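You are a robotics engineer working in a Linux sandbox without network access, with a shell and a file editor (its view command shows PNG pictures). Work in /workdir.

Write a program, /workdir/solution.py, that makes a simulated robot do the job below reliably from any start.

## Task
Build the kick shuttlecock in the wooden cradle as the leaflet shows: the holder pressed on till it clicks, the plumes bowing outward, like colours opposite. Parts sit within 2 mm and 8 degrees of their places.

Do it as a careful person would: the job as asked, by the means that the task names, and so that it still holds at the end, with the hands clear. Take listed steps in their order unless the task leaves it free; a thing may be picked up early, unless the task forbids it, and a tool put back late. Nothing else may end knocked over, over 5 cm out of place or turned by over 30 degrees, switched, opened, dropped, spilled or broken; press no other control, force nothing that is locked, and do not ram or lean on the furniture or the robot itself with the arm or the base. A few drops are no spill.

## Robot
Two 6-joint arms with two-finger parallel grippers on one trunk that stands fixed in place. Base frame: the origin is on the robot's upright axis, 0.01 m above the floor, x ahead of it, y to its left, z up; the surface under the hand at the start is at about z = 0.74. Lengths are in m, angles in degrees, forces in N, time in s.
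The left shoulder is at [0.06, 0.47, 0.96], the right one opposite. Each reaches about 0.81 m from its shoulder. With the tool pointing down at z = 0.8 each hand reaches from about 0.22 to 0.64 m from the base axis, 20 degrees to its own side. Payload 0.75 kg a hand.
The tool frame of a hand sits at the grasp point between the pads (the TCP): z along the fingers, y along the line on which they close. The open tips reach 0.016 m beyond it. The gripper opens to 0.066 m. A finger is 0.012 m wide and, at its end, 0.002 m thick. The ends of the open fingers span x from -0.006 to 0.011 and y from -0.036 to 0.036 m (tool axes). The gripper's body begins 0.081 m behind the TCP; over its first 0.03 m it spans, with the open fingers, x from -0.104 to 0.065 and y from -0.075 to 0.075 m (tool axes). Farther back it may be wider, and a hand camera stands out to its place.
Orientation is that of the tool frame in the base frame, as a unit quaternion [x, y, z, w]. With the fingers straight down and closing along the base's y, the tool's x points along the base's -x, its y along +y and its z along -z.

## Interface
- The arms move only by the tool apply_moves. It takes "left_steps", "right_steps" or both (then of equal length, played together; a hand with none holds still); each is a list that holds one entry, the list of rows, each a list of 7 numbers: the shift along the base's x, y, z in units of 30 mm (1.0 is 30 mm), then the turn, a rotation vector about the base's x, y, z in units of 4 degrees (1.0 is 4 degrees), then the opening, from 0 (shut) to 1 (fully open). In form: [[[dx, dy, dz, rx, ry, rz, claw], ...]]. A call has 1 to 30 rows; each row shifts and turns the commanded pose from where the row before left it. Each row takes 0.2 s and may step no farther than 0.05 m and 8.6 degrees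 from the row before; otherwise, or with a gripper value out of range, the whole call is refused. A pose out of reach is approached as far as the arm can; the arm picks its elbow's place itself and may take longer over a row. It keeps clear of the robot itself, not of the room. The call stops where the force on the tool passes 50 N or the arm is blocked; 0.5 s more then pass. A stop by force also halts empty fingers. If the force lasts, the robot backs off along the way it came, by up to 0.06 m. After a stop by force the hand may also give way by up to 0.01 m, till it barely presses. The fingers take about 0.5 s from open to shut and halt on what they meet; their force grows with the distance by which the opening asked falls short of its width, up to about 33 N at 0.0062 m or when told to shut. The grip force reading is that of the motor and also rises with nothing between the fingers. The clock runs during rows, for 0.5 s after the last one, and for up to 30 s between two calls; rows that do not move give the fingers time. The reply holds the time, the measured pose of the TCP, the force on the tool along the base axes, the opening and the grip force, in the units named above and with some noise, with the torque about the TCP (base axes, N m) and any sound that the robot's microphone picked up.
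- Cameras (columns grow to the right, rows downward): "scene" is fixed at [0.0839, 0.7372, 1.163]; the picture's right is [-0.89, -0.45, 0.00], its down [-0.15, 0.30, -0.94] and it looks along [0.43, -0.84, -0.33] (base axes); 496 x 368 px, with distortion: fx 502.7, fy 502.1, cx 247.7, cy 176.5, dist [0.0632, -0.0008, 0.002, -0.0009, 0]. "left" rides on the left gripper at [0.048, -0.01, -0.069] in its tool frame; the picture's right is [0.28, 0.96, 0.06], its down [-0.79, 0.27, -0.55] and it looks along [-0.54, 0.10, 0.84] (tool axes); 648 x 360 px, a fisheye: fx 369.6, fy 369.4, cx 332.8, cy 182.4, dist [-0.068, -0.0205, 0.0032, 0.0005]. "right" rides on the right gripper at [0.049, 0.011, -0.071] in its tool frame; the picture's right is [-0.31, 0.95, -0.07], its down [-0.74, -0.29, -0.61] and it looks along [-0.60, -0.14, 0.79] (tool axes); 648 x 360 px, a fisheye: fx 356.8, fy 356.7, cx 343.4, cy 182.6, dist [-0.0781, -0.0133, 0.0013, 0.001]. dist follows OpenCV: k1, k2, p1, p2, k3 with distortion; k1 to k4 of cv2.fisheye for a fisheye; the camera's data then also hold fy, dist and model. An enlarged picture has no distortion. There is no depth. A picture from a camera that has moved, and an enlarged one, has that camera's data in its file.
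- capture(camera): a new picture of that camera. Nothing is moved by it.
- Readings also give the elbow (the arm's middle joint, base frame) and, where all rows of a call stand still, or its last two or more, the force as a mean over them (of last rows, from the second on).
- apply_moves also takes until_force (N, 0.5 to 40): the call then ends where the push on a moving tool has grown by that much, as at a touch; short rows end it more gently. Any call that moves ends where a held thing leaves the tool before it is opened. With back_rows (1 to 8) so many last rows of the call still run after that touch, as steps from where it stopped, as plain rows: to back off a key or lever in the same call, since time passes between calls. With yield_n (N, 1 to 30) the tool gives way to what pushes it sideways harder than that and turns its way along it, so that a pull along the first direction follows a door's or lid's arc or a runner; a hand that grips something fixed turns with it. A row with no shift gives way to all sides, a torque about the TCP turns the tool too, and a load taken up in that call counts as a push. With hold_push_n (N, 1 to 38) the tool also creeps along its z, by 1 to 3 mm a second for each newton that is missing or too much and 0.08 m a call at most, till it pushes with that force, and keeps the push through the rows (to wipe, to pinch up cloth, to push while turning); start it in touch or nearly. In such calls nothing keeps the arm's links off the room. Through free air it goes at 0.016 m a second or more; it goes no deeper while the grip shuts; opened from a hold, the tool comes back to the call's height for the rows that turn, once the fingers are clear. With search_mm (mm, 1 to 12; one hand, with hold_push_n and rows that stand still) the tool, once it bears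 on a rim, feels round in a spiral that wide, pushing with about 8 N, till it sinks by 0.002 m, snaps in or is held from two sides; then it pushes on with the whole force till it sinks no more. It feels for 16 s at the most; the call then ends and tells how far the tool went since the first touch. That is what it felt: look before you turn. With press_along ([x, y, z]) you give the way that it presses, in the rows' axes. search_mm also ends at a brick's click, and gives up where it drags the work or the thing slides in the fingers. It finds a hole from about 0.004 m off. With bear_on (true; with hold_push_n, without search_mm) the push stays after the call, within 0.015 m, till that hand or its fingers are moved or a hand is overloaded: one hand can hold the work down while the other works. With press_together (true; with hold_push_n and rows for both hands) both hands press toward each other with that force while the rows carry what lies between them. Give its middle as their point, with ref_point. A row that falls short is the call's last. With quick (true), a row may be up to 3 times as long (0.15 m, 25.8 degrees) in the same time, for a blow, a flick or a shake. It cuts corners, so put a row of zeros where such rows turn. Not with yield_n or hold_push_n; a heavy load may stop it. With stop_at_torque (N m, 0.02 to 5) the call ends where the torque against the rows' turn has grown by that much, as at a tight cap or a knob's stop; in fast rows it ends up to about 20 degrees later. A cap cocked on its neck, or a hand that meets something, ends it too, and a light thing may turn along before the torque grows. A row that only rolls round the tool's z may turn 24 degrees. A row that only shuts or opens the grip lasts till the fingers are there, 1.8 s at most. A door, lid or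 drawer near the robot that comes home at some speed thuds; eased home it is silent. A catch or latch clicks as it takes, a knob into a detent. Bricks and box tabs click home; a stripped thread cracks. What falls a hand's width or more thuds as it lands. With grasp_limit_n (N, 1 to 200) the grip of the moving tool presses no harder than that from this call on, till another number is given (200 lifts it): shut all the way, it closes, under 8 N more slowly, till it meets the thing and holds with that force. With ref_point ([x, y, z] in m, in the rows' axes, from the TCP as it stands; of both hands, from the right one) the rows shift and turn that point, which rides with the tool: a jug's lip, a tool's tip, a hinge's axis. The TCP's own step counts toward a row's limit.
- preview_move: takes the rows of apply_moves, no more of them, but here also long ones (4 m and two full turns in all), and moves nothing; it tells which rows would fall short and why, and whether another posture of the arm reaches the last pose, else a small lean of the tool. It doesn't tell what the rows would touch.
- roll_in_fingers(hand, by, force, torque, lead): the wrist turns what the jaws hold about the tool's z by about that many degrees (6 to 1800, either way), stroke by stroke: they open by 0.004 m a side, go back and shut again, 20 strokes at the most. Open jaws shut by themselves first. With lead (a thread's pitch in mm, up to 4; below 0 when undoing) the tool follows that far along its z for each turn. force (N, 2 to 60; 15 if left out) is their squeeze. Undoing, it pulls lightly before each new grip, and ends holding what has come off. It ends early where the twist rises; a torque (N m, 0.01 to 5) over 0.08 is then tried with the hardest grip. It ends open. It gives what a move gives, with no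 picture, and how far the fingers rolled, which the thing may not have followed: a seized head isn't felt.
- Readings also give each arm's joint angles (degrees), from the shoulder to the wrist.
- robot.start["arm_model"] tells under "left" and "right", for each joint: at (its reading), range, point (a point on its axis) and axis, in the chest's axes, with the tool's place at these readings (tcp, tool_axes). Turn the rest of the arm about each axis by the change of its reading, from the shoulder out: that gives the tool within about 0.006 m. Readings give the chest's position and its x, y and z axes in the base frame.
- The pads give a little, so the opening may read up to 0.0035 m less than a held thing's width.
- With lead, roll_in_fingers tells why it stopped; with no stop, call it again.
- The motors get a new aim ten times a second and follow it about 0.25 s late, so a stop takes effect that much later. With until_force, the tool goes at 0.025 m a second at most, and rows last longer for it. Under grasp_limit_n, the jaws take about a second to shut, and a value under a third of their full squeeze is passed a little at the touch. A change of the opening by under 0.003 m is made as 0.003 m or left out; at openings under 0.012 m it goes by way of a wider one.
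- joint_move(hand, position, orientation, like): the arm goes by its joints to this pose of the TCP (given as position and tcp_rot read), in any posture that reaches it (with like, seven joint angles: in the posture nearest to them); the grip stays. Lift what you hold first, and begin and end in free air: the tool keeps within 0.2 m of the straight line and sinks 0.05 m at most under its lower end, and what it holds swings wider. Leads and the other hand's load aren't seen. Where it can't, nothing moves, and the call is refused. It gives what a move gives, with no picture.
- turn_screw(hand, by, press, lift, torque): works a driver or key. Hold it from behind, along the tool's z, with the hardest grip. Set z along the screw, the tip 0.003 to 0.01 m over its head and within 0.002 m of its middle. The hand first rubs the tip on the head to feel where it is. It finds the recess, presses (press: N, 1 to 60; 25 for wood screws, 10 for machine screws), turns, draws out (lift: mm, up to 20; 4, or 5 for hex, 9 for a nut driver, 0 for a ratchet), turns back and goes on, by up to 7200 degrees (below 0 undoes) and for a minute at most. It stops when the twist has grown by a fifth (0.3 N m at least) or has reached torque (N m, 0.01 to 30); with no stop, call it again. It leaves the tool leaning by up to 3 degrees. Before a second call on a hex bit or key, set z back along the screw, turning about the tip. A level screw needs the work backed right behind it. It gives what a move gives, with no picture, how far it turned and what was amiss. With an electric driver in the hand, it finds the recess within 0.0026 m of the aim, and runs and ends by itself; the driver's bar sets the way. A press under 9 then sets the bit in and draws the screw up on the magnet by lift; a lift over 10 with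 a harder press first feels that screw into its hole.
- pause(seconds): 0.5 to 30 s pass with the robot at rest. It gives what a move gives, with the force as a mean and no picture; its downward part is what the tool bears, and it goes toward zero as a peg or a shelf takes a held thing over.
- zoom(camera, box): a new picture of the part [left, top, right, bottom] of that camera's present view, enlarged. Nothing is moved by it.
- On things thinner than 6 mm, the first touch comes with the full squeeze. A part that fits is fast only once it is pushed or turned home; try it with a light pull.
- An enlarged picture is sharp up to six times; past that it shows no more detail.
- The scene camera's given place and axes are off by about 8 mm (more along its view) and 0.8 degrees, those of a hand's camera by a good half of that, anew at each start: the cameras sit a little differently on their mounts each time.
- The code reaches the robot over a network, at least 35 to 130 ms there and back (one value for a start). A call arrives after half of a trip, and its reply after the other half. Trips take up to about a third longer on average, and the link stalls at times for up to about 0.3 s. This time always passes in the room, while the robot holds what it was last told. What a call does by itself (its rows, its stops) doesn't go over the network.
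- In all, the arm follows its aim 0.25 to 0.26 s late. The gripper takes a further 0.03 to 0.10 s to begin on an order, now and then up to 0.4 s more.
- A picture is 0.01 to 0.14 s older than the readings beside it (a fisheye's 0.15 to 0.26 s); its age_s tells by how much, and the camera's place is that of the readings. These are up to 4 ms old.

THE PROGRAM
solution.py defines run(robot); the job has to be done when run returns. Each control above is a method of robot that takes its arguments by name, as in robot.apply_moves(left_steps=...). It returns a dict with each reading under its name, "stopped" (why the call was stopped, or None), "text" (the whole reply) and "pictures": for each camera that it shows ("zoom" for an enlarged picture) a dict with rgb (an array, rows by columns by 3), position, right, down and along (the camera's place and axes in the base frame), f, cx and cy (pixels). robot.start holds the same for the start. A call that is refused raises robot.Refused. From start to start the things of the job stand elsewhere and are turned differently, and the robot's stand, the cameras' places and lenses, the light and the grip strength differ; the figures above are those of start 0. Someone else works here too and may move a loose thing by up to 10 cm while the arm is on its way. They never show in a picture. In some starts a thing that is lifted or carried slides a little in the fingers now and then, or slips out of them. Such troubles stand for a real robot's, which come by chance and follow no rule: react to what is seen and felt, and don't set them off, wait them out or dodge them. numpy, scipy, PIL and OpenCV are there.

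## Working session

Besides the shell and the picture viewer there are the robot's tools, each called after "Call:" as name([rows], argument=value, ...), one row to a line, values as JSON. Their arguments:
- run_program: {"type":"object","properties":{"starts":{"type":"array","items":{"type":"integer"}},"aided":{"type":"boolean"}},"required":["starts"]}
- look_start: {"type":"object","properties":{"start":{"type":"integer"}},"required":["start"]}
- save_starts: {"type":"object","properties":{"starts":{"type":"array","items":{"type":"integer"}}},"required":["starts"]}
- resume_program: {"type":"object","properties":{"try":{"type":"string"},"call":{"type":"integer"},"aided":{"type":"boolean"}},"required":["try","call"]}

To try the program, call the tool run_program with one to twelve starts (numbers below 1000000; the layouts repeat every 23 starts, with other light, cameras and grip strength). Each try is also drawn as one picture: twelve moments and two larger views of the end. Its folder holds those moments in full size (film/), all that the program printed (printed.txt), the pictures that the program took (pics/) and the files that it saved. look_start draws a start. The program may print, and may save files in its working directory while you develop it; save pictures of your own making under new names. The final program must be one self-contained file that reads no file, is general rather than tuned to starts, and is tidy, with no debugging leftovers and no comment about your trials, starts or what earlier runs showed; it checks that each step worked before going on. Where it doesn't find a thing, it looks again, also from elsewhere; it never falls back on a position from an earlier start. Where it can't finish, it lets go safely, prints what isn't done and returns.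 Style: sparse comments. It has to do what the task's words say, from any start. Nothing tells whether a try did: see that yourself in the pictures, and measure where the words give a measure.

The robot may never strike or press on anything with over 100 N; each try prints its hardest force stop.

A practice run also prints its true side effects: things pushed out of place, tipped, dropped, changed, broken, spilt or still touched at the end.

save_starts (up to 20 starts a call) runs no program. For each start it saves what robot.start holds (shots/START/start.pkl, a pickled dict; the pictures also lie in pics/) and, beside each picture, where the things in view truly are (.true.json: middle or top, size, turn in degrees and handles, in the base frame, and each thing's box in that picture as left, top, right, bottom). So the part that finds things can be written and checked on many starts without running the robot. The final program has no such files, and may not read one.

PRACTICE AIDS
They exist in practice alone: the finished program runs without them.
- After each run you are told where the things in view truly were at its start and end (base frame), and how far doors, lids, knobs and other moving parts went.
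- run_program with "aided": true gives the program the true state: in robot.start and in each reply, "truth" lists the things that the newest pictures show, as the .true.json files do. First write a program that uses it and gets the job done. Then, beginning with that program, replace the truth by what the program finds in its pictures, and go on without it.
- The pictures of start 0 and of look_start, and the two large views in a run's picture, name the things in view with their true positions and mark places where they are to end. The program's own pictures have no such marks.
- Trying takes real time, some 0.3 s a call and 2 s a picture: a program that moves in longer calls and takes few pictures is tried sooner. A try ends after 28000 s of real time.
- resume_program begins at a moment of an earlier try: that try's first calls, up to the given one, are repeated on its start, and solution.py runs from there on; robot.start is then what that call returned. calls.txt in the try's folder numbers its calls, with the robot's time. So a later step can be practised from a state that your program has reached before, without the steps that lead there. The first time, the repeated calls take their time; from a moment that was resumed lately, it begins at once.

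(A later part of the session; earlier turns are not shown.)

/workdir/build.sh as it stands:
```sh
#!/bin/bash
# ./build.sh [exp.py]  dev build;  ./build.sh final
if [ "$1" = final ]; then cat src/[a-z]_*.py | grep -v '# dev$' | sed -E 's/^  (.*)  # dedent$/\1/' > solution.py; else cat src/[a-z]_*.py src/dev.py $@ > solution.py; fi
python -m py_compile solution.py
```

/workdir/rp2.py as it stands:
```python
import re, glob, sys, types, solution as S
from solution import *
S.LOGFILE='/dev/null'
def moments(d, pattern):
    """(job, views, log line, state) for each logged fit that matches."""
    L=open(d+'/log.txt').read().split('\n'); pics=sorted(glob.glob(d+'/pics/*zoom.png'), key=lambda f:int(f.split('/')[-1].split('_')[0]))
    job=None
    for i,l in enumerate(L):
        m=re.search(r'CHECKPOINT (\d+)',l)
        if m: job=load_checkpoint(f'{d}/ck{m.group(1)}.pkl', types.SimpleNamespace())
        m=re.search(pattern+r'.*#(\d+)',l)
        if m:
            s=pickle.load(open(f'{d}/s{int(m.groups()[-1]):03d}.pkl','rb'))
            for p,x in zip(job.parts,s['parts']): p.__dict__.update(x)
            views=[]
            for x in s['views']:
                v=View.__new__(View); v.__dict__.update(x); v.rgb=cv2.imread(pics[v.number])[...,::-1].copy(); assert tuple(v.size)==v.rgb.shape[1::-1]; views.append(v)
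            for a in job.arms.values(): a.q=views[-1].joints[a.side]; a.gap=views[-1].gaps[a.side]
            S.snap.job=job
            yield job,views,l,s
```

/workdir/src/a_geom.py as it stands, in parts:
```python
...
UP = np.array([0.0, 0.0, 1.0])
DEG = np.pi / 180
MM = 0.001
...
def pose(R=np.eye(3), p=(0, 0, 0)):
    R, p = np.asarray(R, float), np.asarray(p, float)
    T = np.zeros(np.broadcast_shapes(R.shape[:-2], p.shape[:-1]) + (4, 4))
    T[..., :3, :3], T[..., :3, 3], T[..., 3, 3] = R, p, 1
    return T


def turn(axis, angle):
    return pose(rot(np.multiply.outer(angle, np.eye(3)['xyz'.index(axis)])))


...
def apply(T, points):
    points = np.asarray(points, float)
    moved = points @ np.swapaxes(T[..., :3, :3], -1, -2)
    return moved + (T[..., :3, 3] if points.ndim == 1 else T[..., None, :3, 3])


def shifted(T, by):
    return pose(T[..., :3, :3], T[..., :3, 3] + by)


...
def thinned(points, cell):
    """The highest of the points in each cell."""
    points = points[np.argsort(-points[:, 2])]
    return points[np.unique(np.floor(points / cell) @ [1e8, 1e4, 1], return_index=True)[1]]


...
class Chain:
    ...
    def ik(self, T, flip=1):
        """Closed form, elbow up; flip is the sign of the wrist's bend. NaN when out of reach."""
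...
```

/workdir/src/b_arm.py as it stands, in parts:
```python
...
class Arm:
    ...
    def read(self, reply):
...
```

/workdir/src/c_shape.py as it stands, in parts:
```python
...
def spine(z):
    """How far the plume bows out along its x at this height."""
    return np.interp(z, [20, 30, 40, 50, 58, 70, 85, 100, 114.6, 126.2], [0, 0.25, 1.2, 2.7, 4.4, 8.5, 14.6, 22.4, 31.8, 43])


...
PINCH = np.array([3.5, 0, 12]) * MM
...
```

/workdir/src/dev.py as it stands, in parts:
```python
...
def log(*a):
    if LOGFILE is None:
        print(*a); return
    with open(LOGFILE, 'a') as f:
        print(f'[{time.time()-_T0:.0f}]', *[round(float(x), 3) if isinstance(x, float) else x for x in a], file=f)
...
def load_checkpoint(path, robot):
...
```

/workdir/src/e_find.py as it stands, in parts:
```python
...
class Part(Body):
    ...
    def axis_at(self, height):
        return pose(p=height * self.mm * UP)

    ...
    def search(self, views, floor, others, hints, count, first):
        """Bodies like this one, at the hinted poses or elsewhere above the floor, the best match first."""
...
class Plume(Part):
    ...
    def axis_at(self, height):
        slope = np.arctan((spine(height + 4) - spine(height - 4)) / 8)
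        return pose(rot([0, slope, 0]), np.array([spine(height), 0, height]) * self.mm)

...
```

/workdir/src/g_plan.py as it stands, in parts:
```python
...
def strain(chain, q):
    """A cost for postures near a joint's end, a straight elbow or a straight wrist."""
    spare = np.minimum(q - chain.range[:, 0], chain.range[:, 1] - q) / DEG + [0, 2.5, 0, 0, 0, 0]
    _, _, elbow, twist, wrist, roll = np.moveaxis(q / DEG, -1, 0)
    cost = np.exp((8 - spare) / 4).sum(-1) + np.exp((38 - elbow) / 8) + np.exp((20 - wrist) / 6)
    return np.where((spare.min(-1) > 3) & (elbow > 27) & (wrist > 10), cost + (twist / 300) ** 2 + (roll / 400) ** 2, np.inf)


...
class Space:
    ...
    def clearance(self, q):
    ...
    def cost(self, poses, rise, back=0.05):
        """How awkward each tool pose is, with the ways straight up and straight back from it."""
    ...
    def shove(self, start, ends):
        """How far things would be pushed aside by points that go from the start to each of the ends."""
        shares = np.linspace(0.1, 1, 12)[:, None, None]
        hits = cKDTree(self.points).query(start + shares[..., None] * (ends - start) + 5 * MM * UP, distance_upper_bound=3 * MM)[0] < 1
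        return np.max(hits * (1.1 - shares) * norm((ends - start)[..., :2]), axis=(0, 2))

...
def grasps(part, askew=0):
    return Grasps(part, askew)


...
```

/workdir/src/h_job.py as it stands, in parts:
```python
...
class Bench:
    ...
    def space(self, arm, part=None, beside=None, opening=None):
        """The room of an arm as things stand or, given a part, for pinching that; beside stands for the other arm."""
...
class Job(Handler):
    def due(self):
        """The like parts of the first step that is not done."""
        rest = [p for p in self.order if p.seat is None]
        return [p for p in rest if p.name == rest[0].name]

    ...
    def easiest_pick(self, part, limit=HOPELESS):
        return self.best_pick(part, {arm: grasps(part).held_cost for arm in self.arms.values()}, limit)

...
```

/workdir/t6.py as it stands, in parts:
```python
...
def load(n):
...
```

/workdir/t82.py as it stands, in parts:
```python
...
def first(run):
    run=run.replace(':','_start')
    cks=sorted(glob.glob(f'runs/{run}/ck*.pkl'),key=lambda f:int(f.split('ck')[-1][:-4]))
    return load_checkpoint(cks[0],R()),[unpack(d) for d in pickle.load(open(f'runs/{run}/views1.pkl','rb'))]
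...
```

View /workdir/runs/064_start110/film.png

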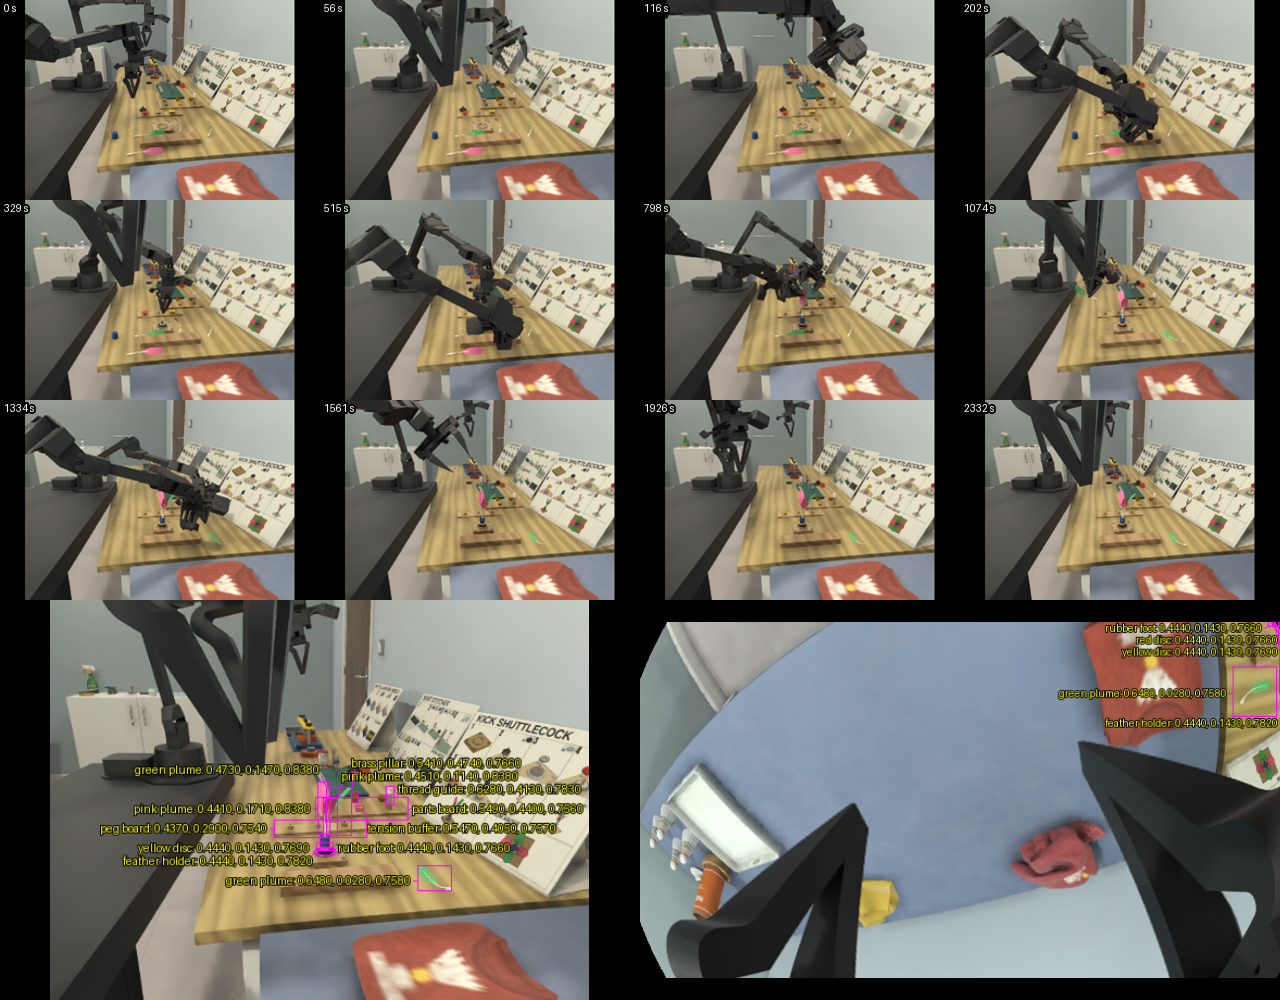

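```bash
cd /workdir && ./build.sh final && wc -l solution.py && uptime && ls runs/064_start110/pics | wc -l
```

```text
2062 solution.py
 05:18:09 up 10:38,  0 users,  load average: 0.05, 0.01, 0.00
808
```

Call:
save_starts(starts=[110])

```text
shots/110: start.pkl, pics/000_scene.true.json, pics/000_right.true.json, pics/000_left.true.json
```

```bash
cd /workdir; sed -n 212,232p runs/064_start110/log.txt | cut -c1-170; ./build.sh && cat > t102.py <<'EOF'
from rp2 import *
d='runs/064_start110'
for ck in 54, 610, 726:
    job=load_checkpoint(f'{d}/ck{ck}.pkl', types.SimpleNamespace())
    for p in job.plumes[2:]:
        if p.seat is None: print(ck, [apply(p.T,p.axis_at(h)[:3,3]).round(3).tolist() for h in (0,52,120)], p.T[:3,0], job.table)
part=job.due()[0]
for askew in part.skews:
    g=grasps(part,askew) if askew else grasps(part)
    for arm in job.arms.values():
        T=part.T@g.first; sp=job.space(arm,part,opening=g.opening)
        q=arm.chain.ik(T); st=strain(arm.chain,q)
        sunk=job.table-apply(T,sp.corners)[...,2].min(1)
        ok=~np.isnan(q).any(1)&(sunk<6*MM)
        c=sp.cost(T,0.04,0.022)
        print(askew,arm.side,ok.sum(),(ok&(st<40)).sum(),c.min().round(1))
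        for k in np.nonzero(ok)[0][np.argsort(c[ok]+1e-3*st[ok])][:2]:
            print('    ',apply(g.first[k],PINCH)/MM,q[k]/DEG,'strain',st[k].round(1),'sunk',(sunk[k]/MM).round(1),'clear',sp.clearance(q[k][None])/MM,T[k,:3,2],T[k,2,1].round(2),c[k].round(1))
import matplotlib
EOF
OMP_NUM_THREADS=1 python t102.py 2>&1 | tail -50; cd runs/064_start110;  python - <<'EOF'
import cv2, numpy as np, glob, pickle
ims=[cv2.imread(f's{n:03d}.jpg') for n in (115,118,119,121)]
cv2.imwrite('/tmp/v.png', np.vstack([np.hstack(ims[:3]),ims[3]]))
EOF
```

```text
[1254]   refit pink plume 0.733 281 0 [0.65 0.72 0.56] [-0.2 -0.   0.6 -0.5 -0.2  1.5] #87
[1254]     off [-0.24  0.54  0.99  4.78  3.4  -0.7 ]
[1254] CHECKPOINT 429 done pink plume
[1254]   direct [1.45  inf]
[1271] pick green plume left 4.222 0.013 [ 34.5    0.   111.86] [ 0.27 -0.63 -0.73] [  16.27   63.81   52.53   49.85   44.42 -100.14]
[1288]   close green plume 0.099 91 [-0.46  0.11 -0.45  0.15 -0.02 -0.14] #88
[1288] TROUBLE the green plume is not where it was expected build>mount>take>close_on
[1362]   stack #89
[1362]     pink plume 0.776 377.797 [-0.37 -0.89  0.29 -3.81  0.61 -1.51]
[1362]     pink plume 0.776 462.334 [-0.45  0.55  0.39  4.66  3.7  -0.87]
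[1362]     feather holder 0.687 296.757 [ 0.14 -0.05  0.22 -0.45 -0.65 -1.76]
[1369] green plume [0.84 0.71 0.03]
[1380] CHECKPOINT 487 survey 2 of 24 views
[1381]   direct [1.45  inf]
[1405] pick green plume left 5.375 0.013 [ 1.68  0.   41.02] [ 0.12 -0.25 -0.96] [  50.3    37.44   96.31    8.63   30.76 -136.54]
[1425]   close green plume 0.806 172 [-1.13 -0.11 -0.33  0.43 -0.31 -0.03] #90
[1427]   close green plume 0.742 156 [-1.25  0.37 -1.15  0.63 -0.61 -0.02] #91
[1430]   close green plume 0.712 138 [-1.19  0.06 -1.27  0.79 -0.67 -0.12] #92
[1432]   close green plume 0.657 102 [-1.18 -0.09 -1.26  0.66 -0.68 -0.03] #93
[1437]   refit green plume 0.527 53 1 [] [-0.  0. -0.] #94
[1437]   hold 1.9 [ 1.1   1.11  2.23  3.06  4.16 -0.25] pinch [ 2.47 -0.27 39.66]
54 [[0.336, 0.078, 0.746], [0.384, 0.075, 0.754], [0.452, 0.094, 0.752]] [ 0.2   0.87 -0.45] 0.743730871522986
54 [[0.627, 0.072, 0.747], [0.65, 0.114, 0.754], [0.661, 0.184, 0.751]] [-0.7   0.54 -0.47] 0.743730871522986
610 [[0.665, -0.004, 0.769], [0.649, 0.037, 0.749], [0.624, 0.103, 0.748]] [-0.18  0.43  0.89] 0.7437301572596995
726 [[0.664, -0.027, 0.769], [0.656, 0.017, 0.749], [0.642, 0.087, 0.748]] [-0.1   0.45  0.89] 0.7437303428472666
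0 left 19 0 inf
     [ 0.    0.   10.25] [ 37.66  80.71  23.11  16.53  20.49 128.34] strain inf sunk 4.5 clear [-50.55] [ 0.6  -0.58 -0.55] -0.46 inf
     [ 0.    0.   10.25] [ 42.05  78.12  33.29 -67.81   9.77  28.13] strain inf sunk 4.6 clear [-51.31] [ 0.77 -0.47 -0.42] 0.64 inf
0 right 18 0 inf
     [ 0.    0.   10.25] [  27.6    84.72   16.04   56.21   42.68 -161.36] strain inf sunk 1.0 clear [-11.47] [ 0.35  0.79 -0.51] -0.86 inf
     [ 0.    0.   10.25] [  30.62   73.18   40.62   70.86   23.95 -178.39] strain inf sunk 4.9 clear [-15.39] [ 0.5   0.71 -0.49] -0.86 inf
15 left 37 0 inf
     [ 0.   -0.   10.25] [ 41.74  79.86  26.08 -30.96  18.27 156.88] strain inf sunk 1.5 clear [-47.57] [ 0.74 -0.43 -0.52] -0.74 inf
     [ 0.    0.   10.25] [ 44.23  82.24  23.97 -58.55  20.5   33.19] strain inf sunk 1.2 clear [-40.41] [ 0.82 -0.37 -0.43] 0.5 inf
15 right 31 0 inf
     [ 0.    0.   10.25] [  33.     70.79   46.13   79.86   14.04 -165.64] strain inf sunk 5.8 clear [-16.12] [ 0.6   0.64 -0.48] -0.87 inf
     [ 0.    0.   10.25] [  34.84   70.07   47.25   67.5     7.65 -152.56] strain inf sunk 4.1 clear [-14.39] [ 0.66  0.57 -0.49] -0.87 inf
-15 left 27 0 inf
     [ 0.   -0.   10.25] [ 39.98  83.34  16.45  -5.41  26.03 164.28] strain inf sunk 3.2 clear [-33.44] [ 0.65 -0.48 -0.59] -0.32 inf
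     [ 0.    0.   10.25] [ 40.86  78.16  30.66 -25.03  10.84 -28.95] strain inf sunk 3.0 clear [-44.67] [ 0.72 -0.5  -0.48] 0.74 inf
-15 right 28 0 inf
     [ 0.    0.   10.25] [  29.     81.58   19.76   46.82   40.49 -173.96] strain inf sunk -6.0 clear [-8.52] [ 0.38  0.72 -0.58] -0.74 inf
     [-0.    0.   10.25] [ 30.18  74.97  34.78  56.09  29.15 175.42] strain inf sunk -1.6 clear [-8.86] [ 0.46  0.7  -0.55] -0.74 inf
30 left 34 0 inf
     [ 0.    0.   10.25] [ 41.04  84.33  14.67 -15.1   26.85 126.31] strain inf sunk -5.0 clear [-43.52] [ 0.7  -0.43 -0.57] -0.78 inf
     [ 0.    0.   10.25] [ 39.4   79.91  24.67  -2.76  18.51 114.38] strain inf sunk -1.5 clear [-37.64] [ 0.66 -0.51 -0.55] -0.78 inf
30 right 35 0 inf
     [ 0.   -0.   10.25] [  35.09   70.07   46.77   53.31    7.27 -117.89] strain inf sunk 3.4 clear [-13.68] [ 0.66  0.56 -0.49] -0.78 inf
     [ 0.    0.   10.25] [ 36.77  70.32  44.88 -17.92   9.61 -46.05] strain inf sunk -0.3 clear [-9.98] [ 0.7   0.49 -0.52] -0.78 inf
-30 left 16 0 inf
     [ 0.    0.   10.25] [  36.71   79.44   27.66   40.69   16.31 -108.82] strain inf sunk 3.6 clear [-47.84] [ 0.58 -0.65 -0.49] 0.78 inf
     [ 0.    0.   10.25] [ 38.37  79.21  26.86  16.88  15.85 -84.96] strain inf sunk -0.1 clear [-47.59] [ 0.62 -0.58 -0.52] 0.78 inf
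-30 right 28 0 inf
     [ 0.   -0.   10.25] [ 31.65  73.91  35.05  41.95  27.18 169.53] strain inf sunk -6.2 clear [-7.82] [ 0.49  0.64 -0.59] -0.51 inf
     [-0.    0.   10.25] [ 32.48  71.54  42.52  55.29  18.31 156.18] strain inf sunk 5.3 clear [-19.28] [ 0.56  0.63 -0.54] -0.51 inf
45 left 19 0 inf
     [ 0.   -0.   10.25] [ 42.99  80.44  26.33 -48.51  18.94 141.9 ] strain inf sunk 4.9 clear [-48.35] [ 0.79 -0.39 -0.48] -0.88 inf
     [ 0.    0.   10.25] [ 41.23  78.27  30.71 -37.6   12.54 130.98] strain inf sunk 3.7 clear [-47.04] [ 0.74 -0.46 -0.48] -0.88 inf
45 right 24 0 inf
     [-0.   -0.   10.25] [ 41.39  73.47  40.51 -71.36  22.81  20.84] strain inf sunk 5.8 clear [-16.09] [ 0.83  0.31 -0.47] -0.78 inf
     [ 0.    0.   10.25] [ 42.67  76.9   31.87 -58.36  30.88   7.64] strain inf sunk 1.8 clear [-12.12] [ 0.83  0.23 -0.5 ] -0.78 inf
-45 left 11 0 inf
     [ 0.    0.   10.25] [  38.33   77.68   32.11   28.67    9.71 -115.66] strain inf sunk 5.0 clear [-51.31] [ 0.64 -0.6  -0.48] 0.88 inf
     [ 0.    0.   10.25] [ 40.12  77.67  31.99 -11.25   9.06 -75.39] strain inf sunk 3.8 clear [-39.6] [ 0.69 -0.53 -0.48] 0.88 inf
-45 right 15 0 inf
     [ 0.    0.   10.25] [ 35.56  81.4   14.6    2.55  42.55 149.72] strain inf sunk -9.9 clear [-9.89] [ 0.55  0.42 -0.72] 0.34 inf
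     [ 0.    0.   10.25] [  35.78   75.23   28.61    2.91   31.98 -159.51] strain inf sunk -10.7 clear [1.37] [ 0.58  0.45 -0.68] -0.27 inf
Traceback (most recent call last):
  File "/workdir/t102.py", line 19, in <module>
    import matplotlib
ModuleNotFoundError: No module named 'matplotlib'
```

View /tmp/v.png

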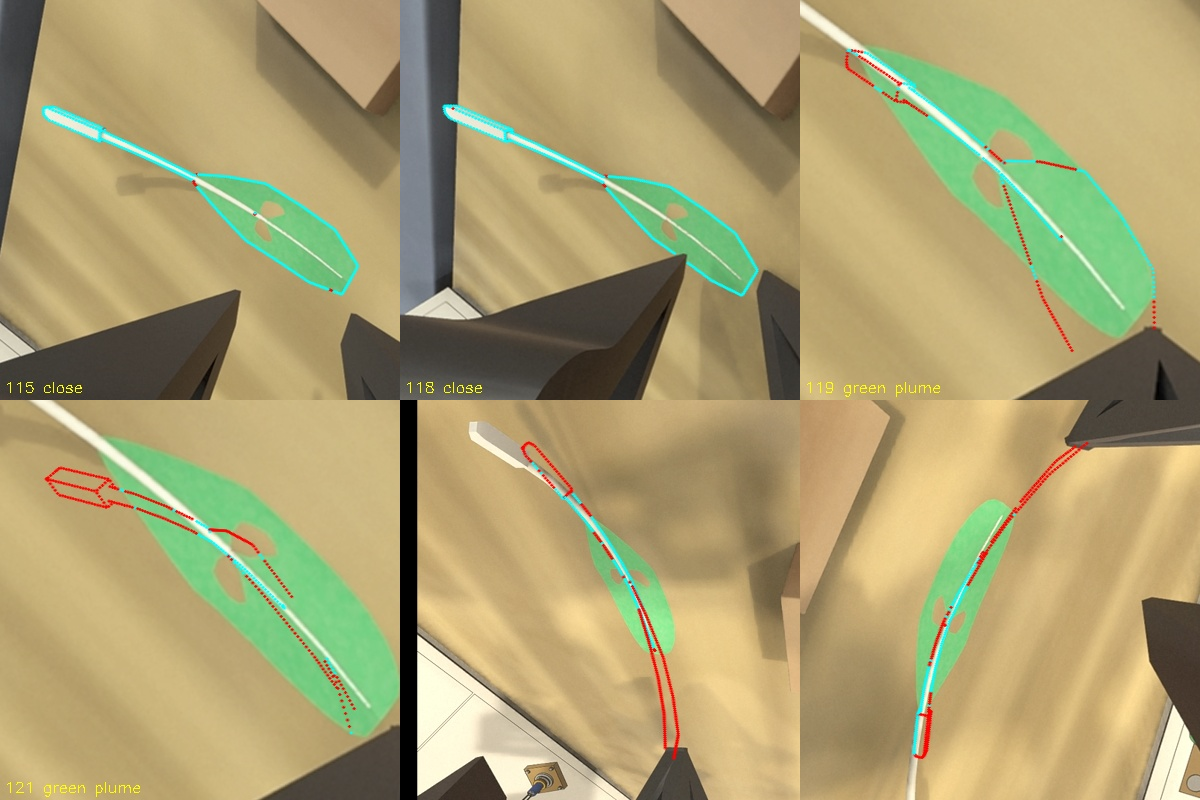

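```bash
cd /workdir && ./build.sh && cat > t103.py <<'EOF'
from rp2 import *
d='runs/064_start110'
for ck in 487, 610, 726:
    job=load_checkpoint(f'{d}/ck{ck}.pkl', types.SimpleNamespace())
    part=max(job.due(),key=lambda p:p.T[0,3]); rng=job.rng
    skin=thinned(job.skin(part),8*MM)
    for arm in job.arms.values():
        t=time.time(); sp=job.space(arm,part)
        h,heading,lean,tilt=rng.uniform((70,0,-60*DEG,-30*DEG),(115,2*np.pi,60*DEG,30*DEG),(3000,4)).T
        T=pose(p=apply(part.T,np.c_[spine(h),0*h,h]*part.mm))@turn('z',heading)@turn('y',np.pi+lean)@turn('x',tilt)@pose(p=-PINCH-4*MM*UP)
        c=sp.cost(T,0.04,0.022)
        k=c.argmin(); print(ck,arm.side,(c<40).sum(),c[k].round(1),h[k].round(),T[k,:3,2],arm.chain.ik(T[k])/DEG, 'h<100:',c[h<100].min().round(1),'h<90:',c[h<90].min().round(1),round(time.time()-t))
        if c[k]<40:
          for ang in 90,120,150,180,210:
            pull=0.07*np.array([np.cos(ang*DEG),np.sin(ang*DEG),0]); i=np.argsort(c)[:60]
            e=np.maximum(c[i],sp.cost(shifted(T[i],pull),0.04,0.022))
            T0=part.T; part.T=shifted(T0,pull); after=job.easiest_pick(part); part.T=T0
            print('    ',ang,e.min().round(1),'shove',sp.shove(skin,(skin+pull)[None])/MM,'pick after',round(after[0],1),flush=True)
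print(arm.chain.range/DEG)
EOF
OMP_NUM_THREADS=1 timeout 500 python t103.py; ./build.sh final
```

```text
487 left 112 1.7 109.0 [ 0.35 -0.51 -0.79] [ 28.86  61.48  56.19  32.95  31.13 129.63] h<100: 2.7 h<90: 3.1 0
     90 1.7 shove [0.] pick after 2.0
     120 1.7 shove [0.] pick after 1.1
     150 3.2 shove [18.45] pick after 3.9
     180 4.4 shove [52.82] pick after 5.3
     210 17.1 shove [52.82] pick after 6.8
487 right 0 inf 92.0 [-0.38  0.07 -0.92] [nan nan nan nan nan nan] h<100: inf h<90: inf 0
610 left 71 1.7 109.0 [ 0.35 -0.51 -0.79] [ 28.86  61.48  56.19  32.95  31.13 129.63] h<100: 3.2 h<90: 3.6 0
     90 1.7 shove [0.] pick after 2.0
     120 1.8 shove [0.] pick after 1.2
     150 5.8 shove [18.45] pick after 4.8
     180 24.9 shove [52.82] pick after 7.1
     210 28.6 shove [52.82] pick after 6.8
610 right 0 inf 92.0 [-0.38  0.07 -0.92] [nan nan nan nan nan nan] h<100: inf h<90: inf 0
726 left 26 3.9 109.0 [ 0.35 -0.51 -0.79] [ 29.57  67.75  43.16  27.5   36.71 136.56] h<100: 5.5 h<90: 33.2 0
     90 3.9 shove [0.] pick after 5.0
     120 3.9 shove [0.] pick after 3.0
     150 5.3 shove [29.91] pick after 6.8
     180 60.2 shove [41.36] pick after 6.5
     210 913.4 shove [41.36] pick after 6.4
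726 right 0 inf 92.0 [-0.38  0.07 -0.92] [nan nan nan nan nan nan] h<100: inf h<90: inf 0
[[-175.  175.]
 [-104.   70.]
 [   2.  178.]
 [-175.  175.]
 [-105.  126.]
 [-175.  175.]]
```

```bash
cd /workdir && ./build.sh && cat > t104.py <<'EOF'
from rp2 import *
n=0
for f in sorted(glob.glob('runs/0[4-6]*/log.txt')):
    if f<'runs/044': continue
    L=open(f).read().split('\n'); ck=None
    for i,l in enumerate(L):
        m=re.search(r'CHECKPOINT (\d+)',l)
        if m: ck=m.group(1)
        m=re.search(r'pick (\w+ plume) (\w+) ([\d.]+) ([\d.]+) \[(.*?)\]',l)
        if m:
            n+=1
            if float(m.group(3))>9 and ck:
                S_=pickle.load(open(f[:-7]+f'ck{ck}.pkl','rb'))
                ps=[p for p in S_['parts'][5:9][(0 if 'pink' in l else 2):][:2] if p['seat'] is None and p['T'] is not None]
                nxt=[x for x in L[i+1:i+14] if 'TROUBLE' in x]
                print(f[5:-8],ck,m.group(1),m.group(3),m.group(4),m.group(5).split()[-1],[(apply(p['T'],np.array([.02,0,.095])).round(2).tolist(),round(p['T'][2,0],2)) for p in ps], nxt[0][15:75] if nxt else '')
print(n)
EOF
OMP_NUM_THREADS=1 python t104.py | sed 's/np.float64//g'; ./build.sh final
```

```text
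044_start26 786 green plume 20.961 0.013 52.93 [([0.66, -0.06, 0.77], (-0.45))] 
045_start49 54 green plume 13.675 0.028 11.2 [([0.66, -0.06, 0.77], (-0.69)), ([0.56, 0.01, 0.77], (0.0))] 
047_start49 54 green plume 13.727 0.028 11.2 [([0.66, -0.06, 0.77], (-0.69)), ([0.56, 0.01, 0.77], (0.0))] he green plume is not where it was expected build>set_aside>
049_start118 54 green plume 13.524 0.028 11.2 [([0.66, -0.06, 0.77], (-0.69)), ([0.55, 0.01, 0.77], (0.0))] 
049_start141 54 green plume 16.018 0.028 11.2 [([0.66, -0.06, 0.77], (-0.45)), ([0.56, 0.01, 0.77], (0.01))] 
049_start164 54 green plume 14.535 0.028 11.21 [([0.66, -0.06, 0.77], (-0.46)), ([0.56, 0.01, 0.77], (0.0))] he left arm was stopped: stopped in row 2 (left hand): the f
049_start164 132 green plume 9.787 0.013 122.25 [([0.69, -0.06, 0.77], (-0.47)), ([0.56, 0.01, 0.77], (0.01))] 
049_start187 54 green plume 13.698 0.028 11.19 [([0.66, -0.06, 0.77], (-0.7)), ([0.55, 0.01, 0.77], (0.01))] 
049_start3 54 green plume 10.199 0.013 52.97 [([0.66, -0.06, 0.77], (-0.69)), ([0.56, 0.01, 0.77], (0.01))] 
049_start49 54 green plume 13.868 0.028 11.2 [([0.66, -0.06, 0.77], (-0.69)), ([0.56, 0.01, 0.77], (0.0))] 
049_start72 54 green plume 15.405 0.028 11.19 [([0.66, -0.06, 0.77], (-0.46)), ([0.55, 0.01, 0.77], (0.0))] 
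049_start95 54 green plume 9.362 0.013 52.89 [([0.66, -0.06, 0.77], (-0.7)), ([0.56, 0.01, 0.77], (0.0))] 
050_start210 114 green plume 13.994 0.028 11.2 [([0.66, -0.06, 0.77], (-0.46)), ([0.56, 0.01, 0.77], (0.01))] 
051_start233 111 green plume 14.186 0.028 11.2 [([0.66, -0.06, 0.77], (-0.45)), ([0.56, 0.01, 0.77], (0.01))] he green plume is not where it was expected build>make_room>
051_start233 822 green plume 19.974 0.028 122.17 [([0.7, -0.06, 0.77], (-0.47))] 
051_start51 534 green plume 11.377 0.013 54.27 [([0.65, 0.14, 0.76], (-0.68))] 
053_start256 160 green plume 17.252 0.028 11.18 [([0.66, -0.06, 0.77], (-0.69)), ([0.56, 0.01, 0.77], (0.01))] 
064_start110 610 green plume 30.583 0.028 111.86 [([0.63, 0.08, 0.74], (0.89))] the left arm was stopped: stopped in row 5 (left hand): the 
064_start115 364 pink plume 9.176 0.013 42.33 [([0.65, -0.11, 0.75], (-0.46))] 
317
```

```bash
cd /workdir && ./build.sh final && wc -l solution.py && grep -c "# dev" solution.py; python3 -c "import ast;ast.parse(open('solution.py').read())" && free -m && ls runs | tail -5 && df -h /workdir | tail -1
```

```text
2062 solution.py
0
               total        used        free      shared  buff/cache   available
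Mem:            3983         425        3348          13         506        3558
Swap:              0           0           0
064_start112
064_start115
064_start116
064_start117
064_start127
/dev/vda        252G   22G   60G  27% /
```

Call:
save_starts(starts=[0])

```text
shots/0: start.pkl, pics/000_scene.true.json, pics/000_right.true.json, pics/000_left.true.json
```

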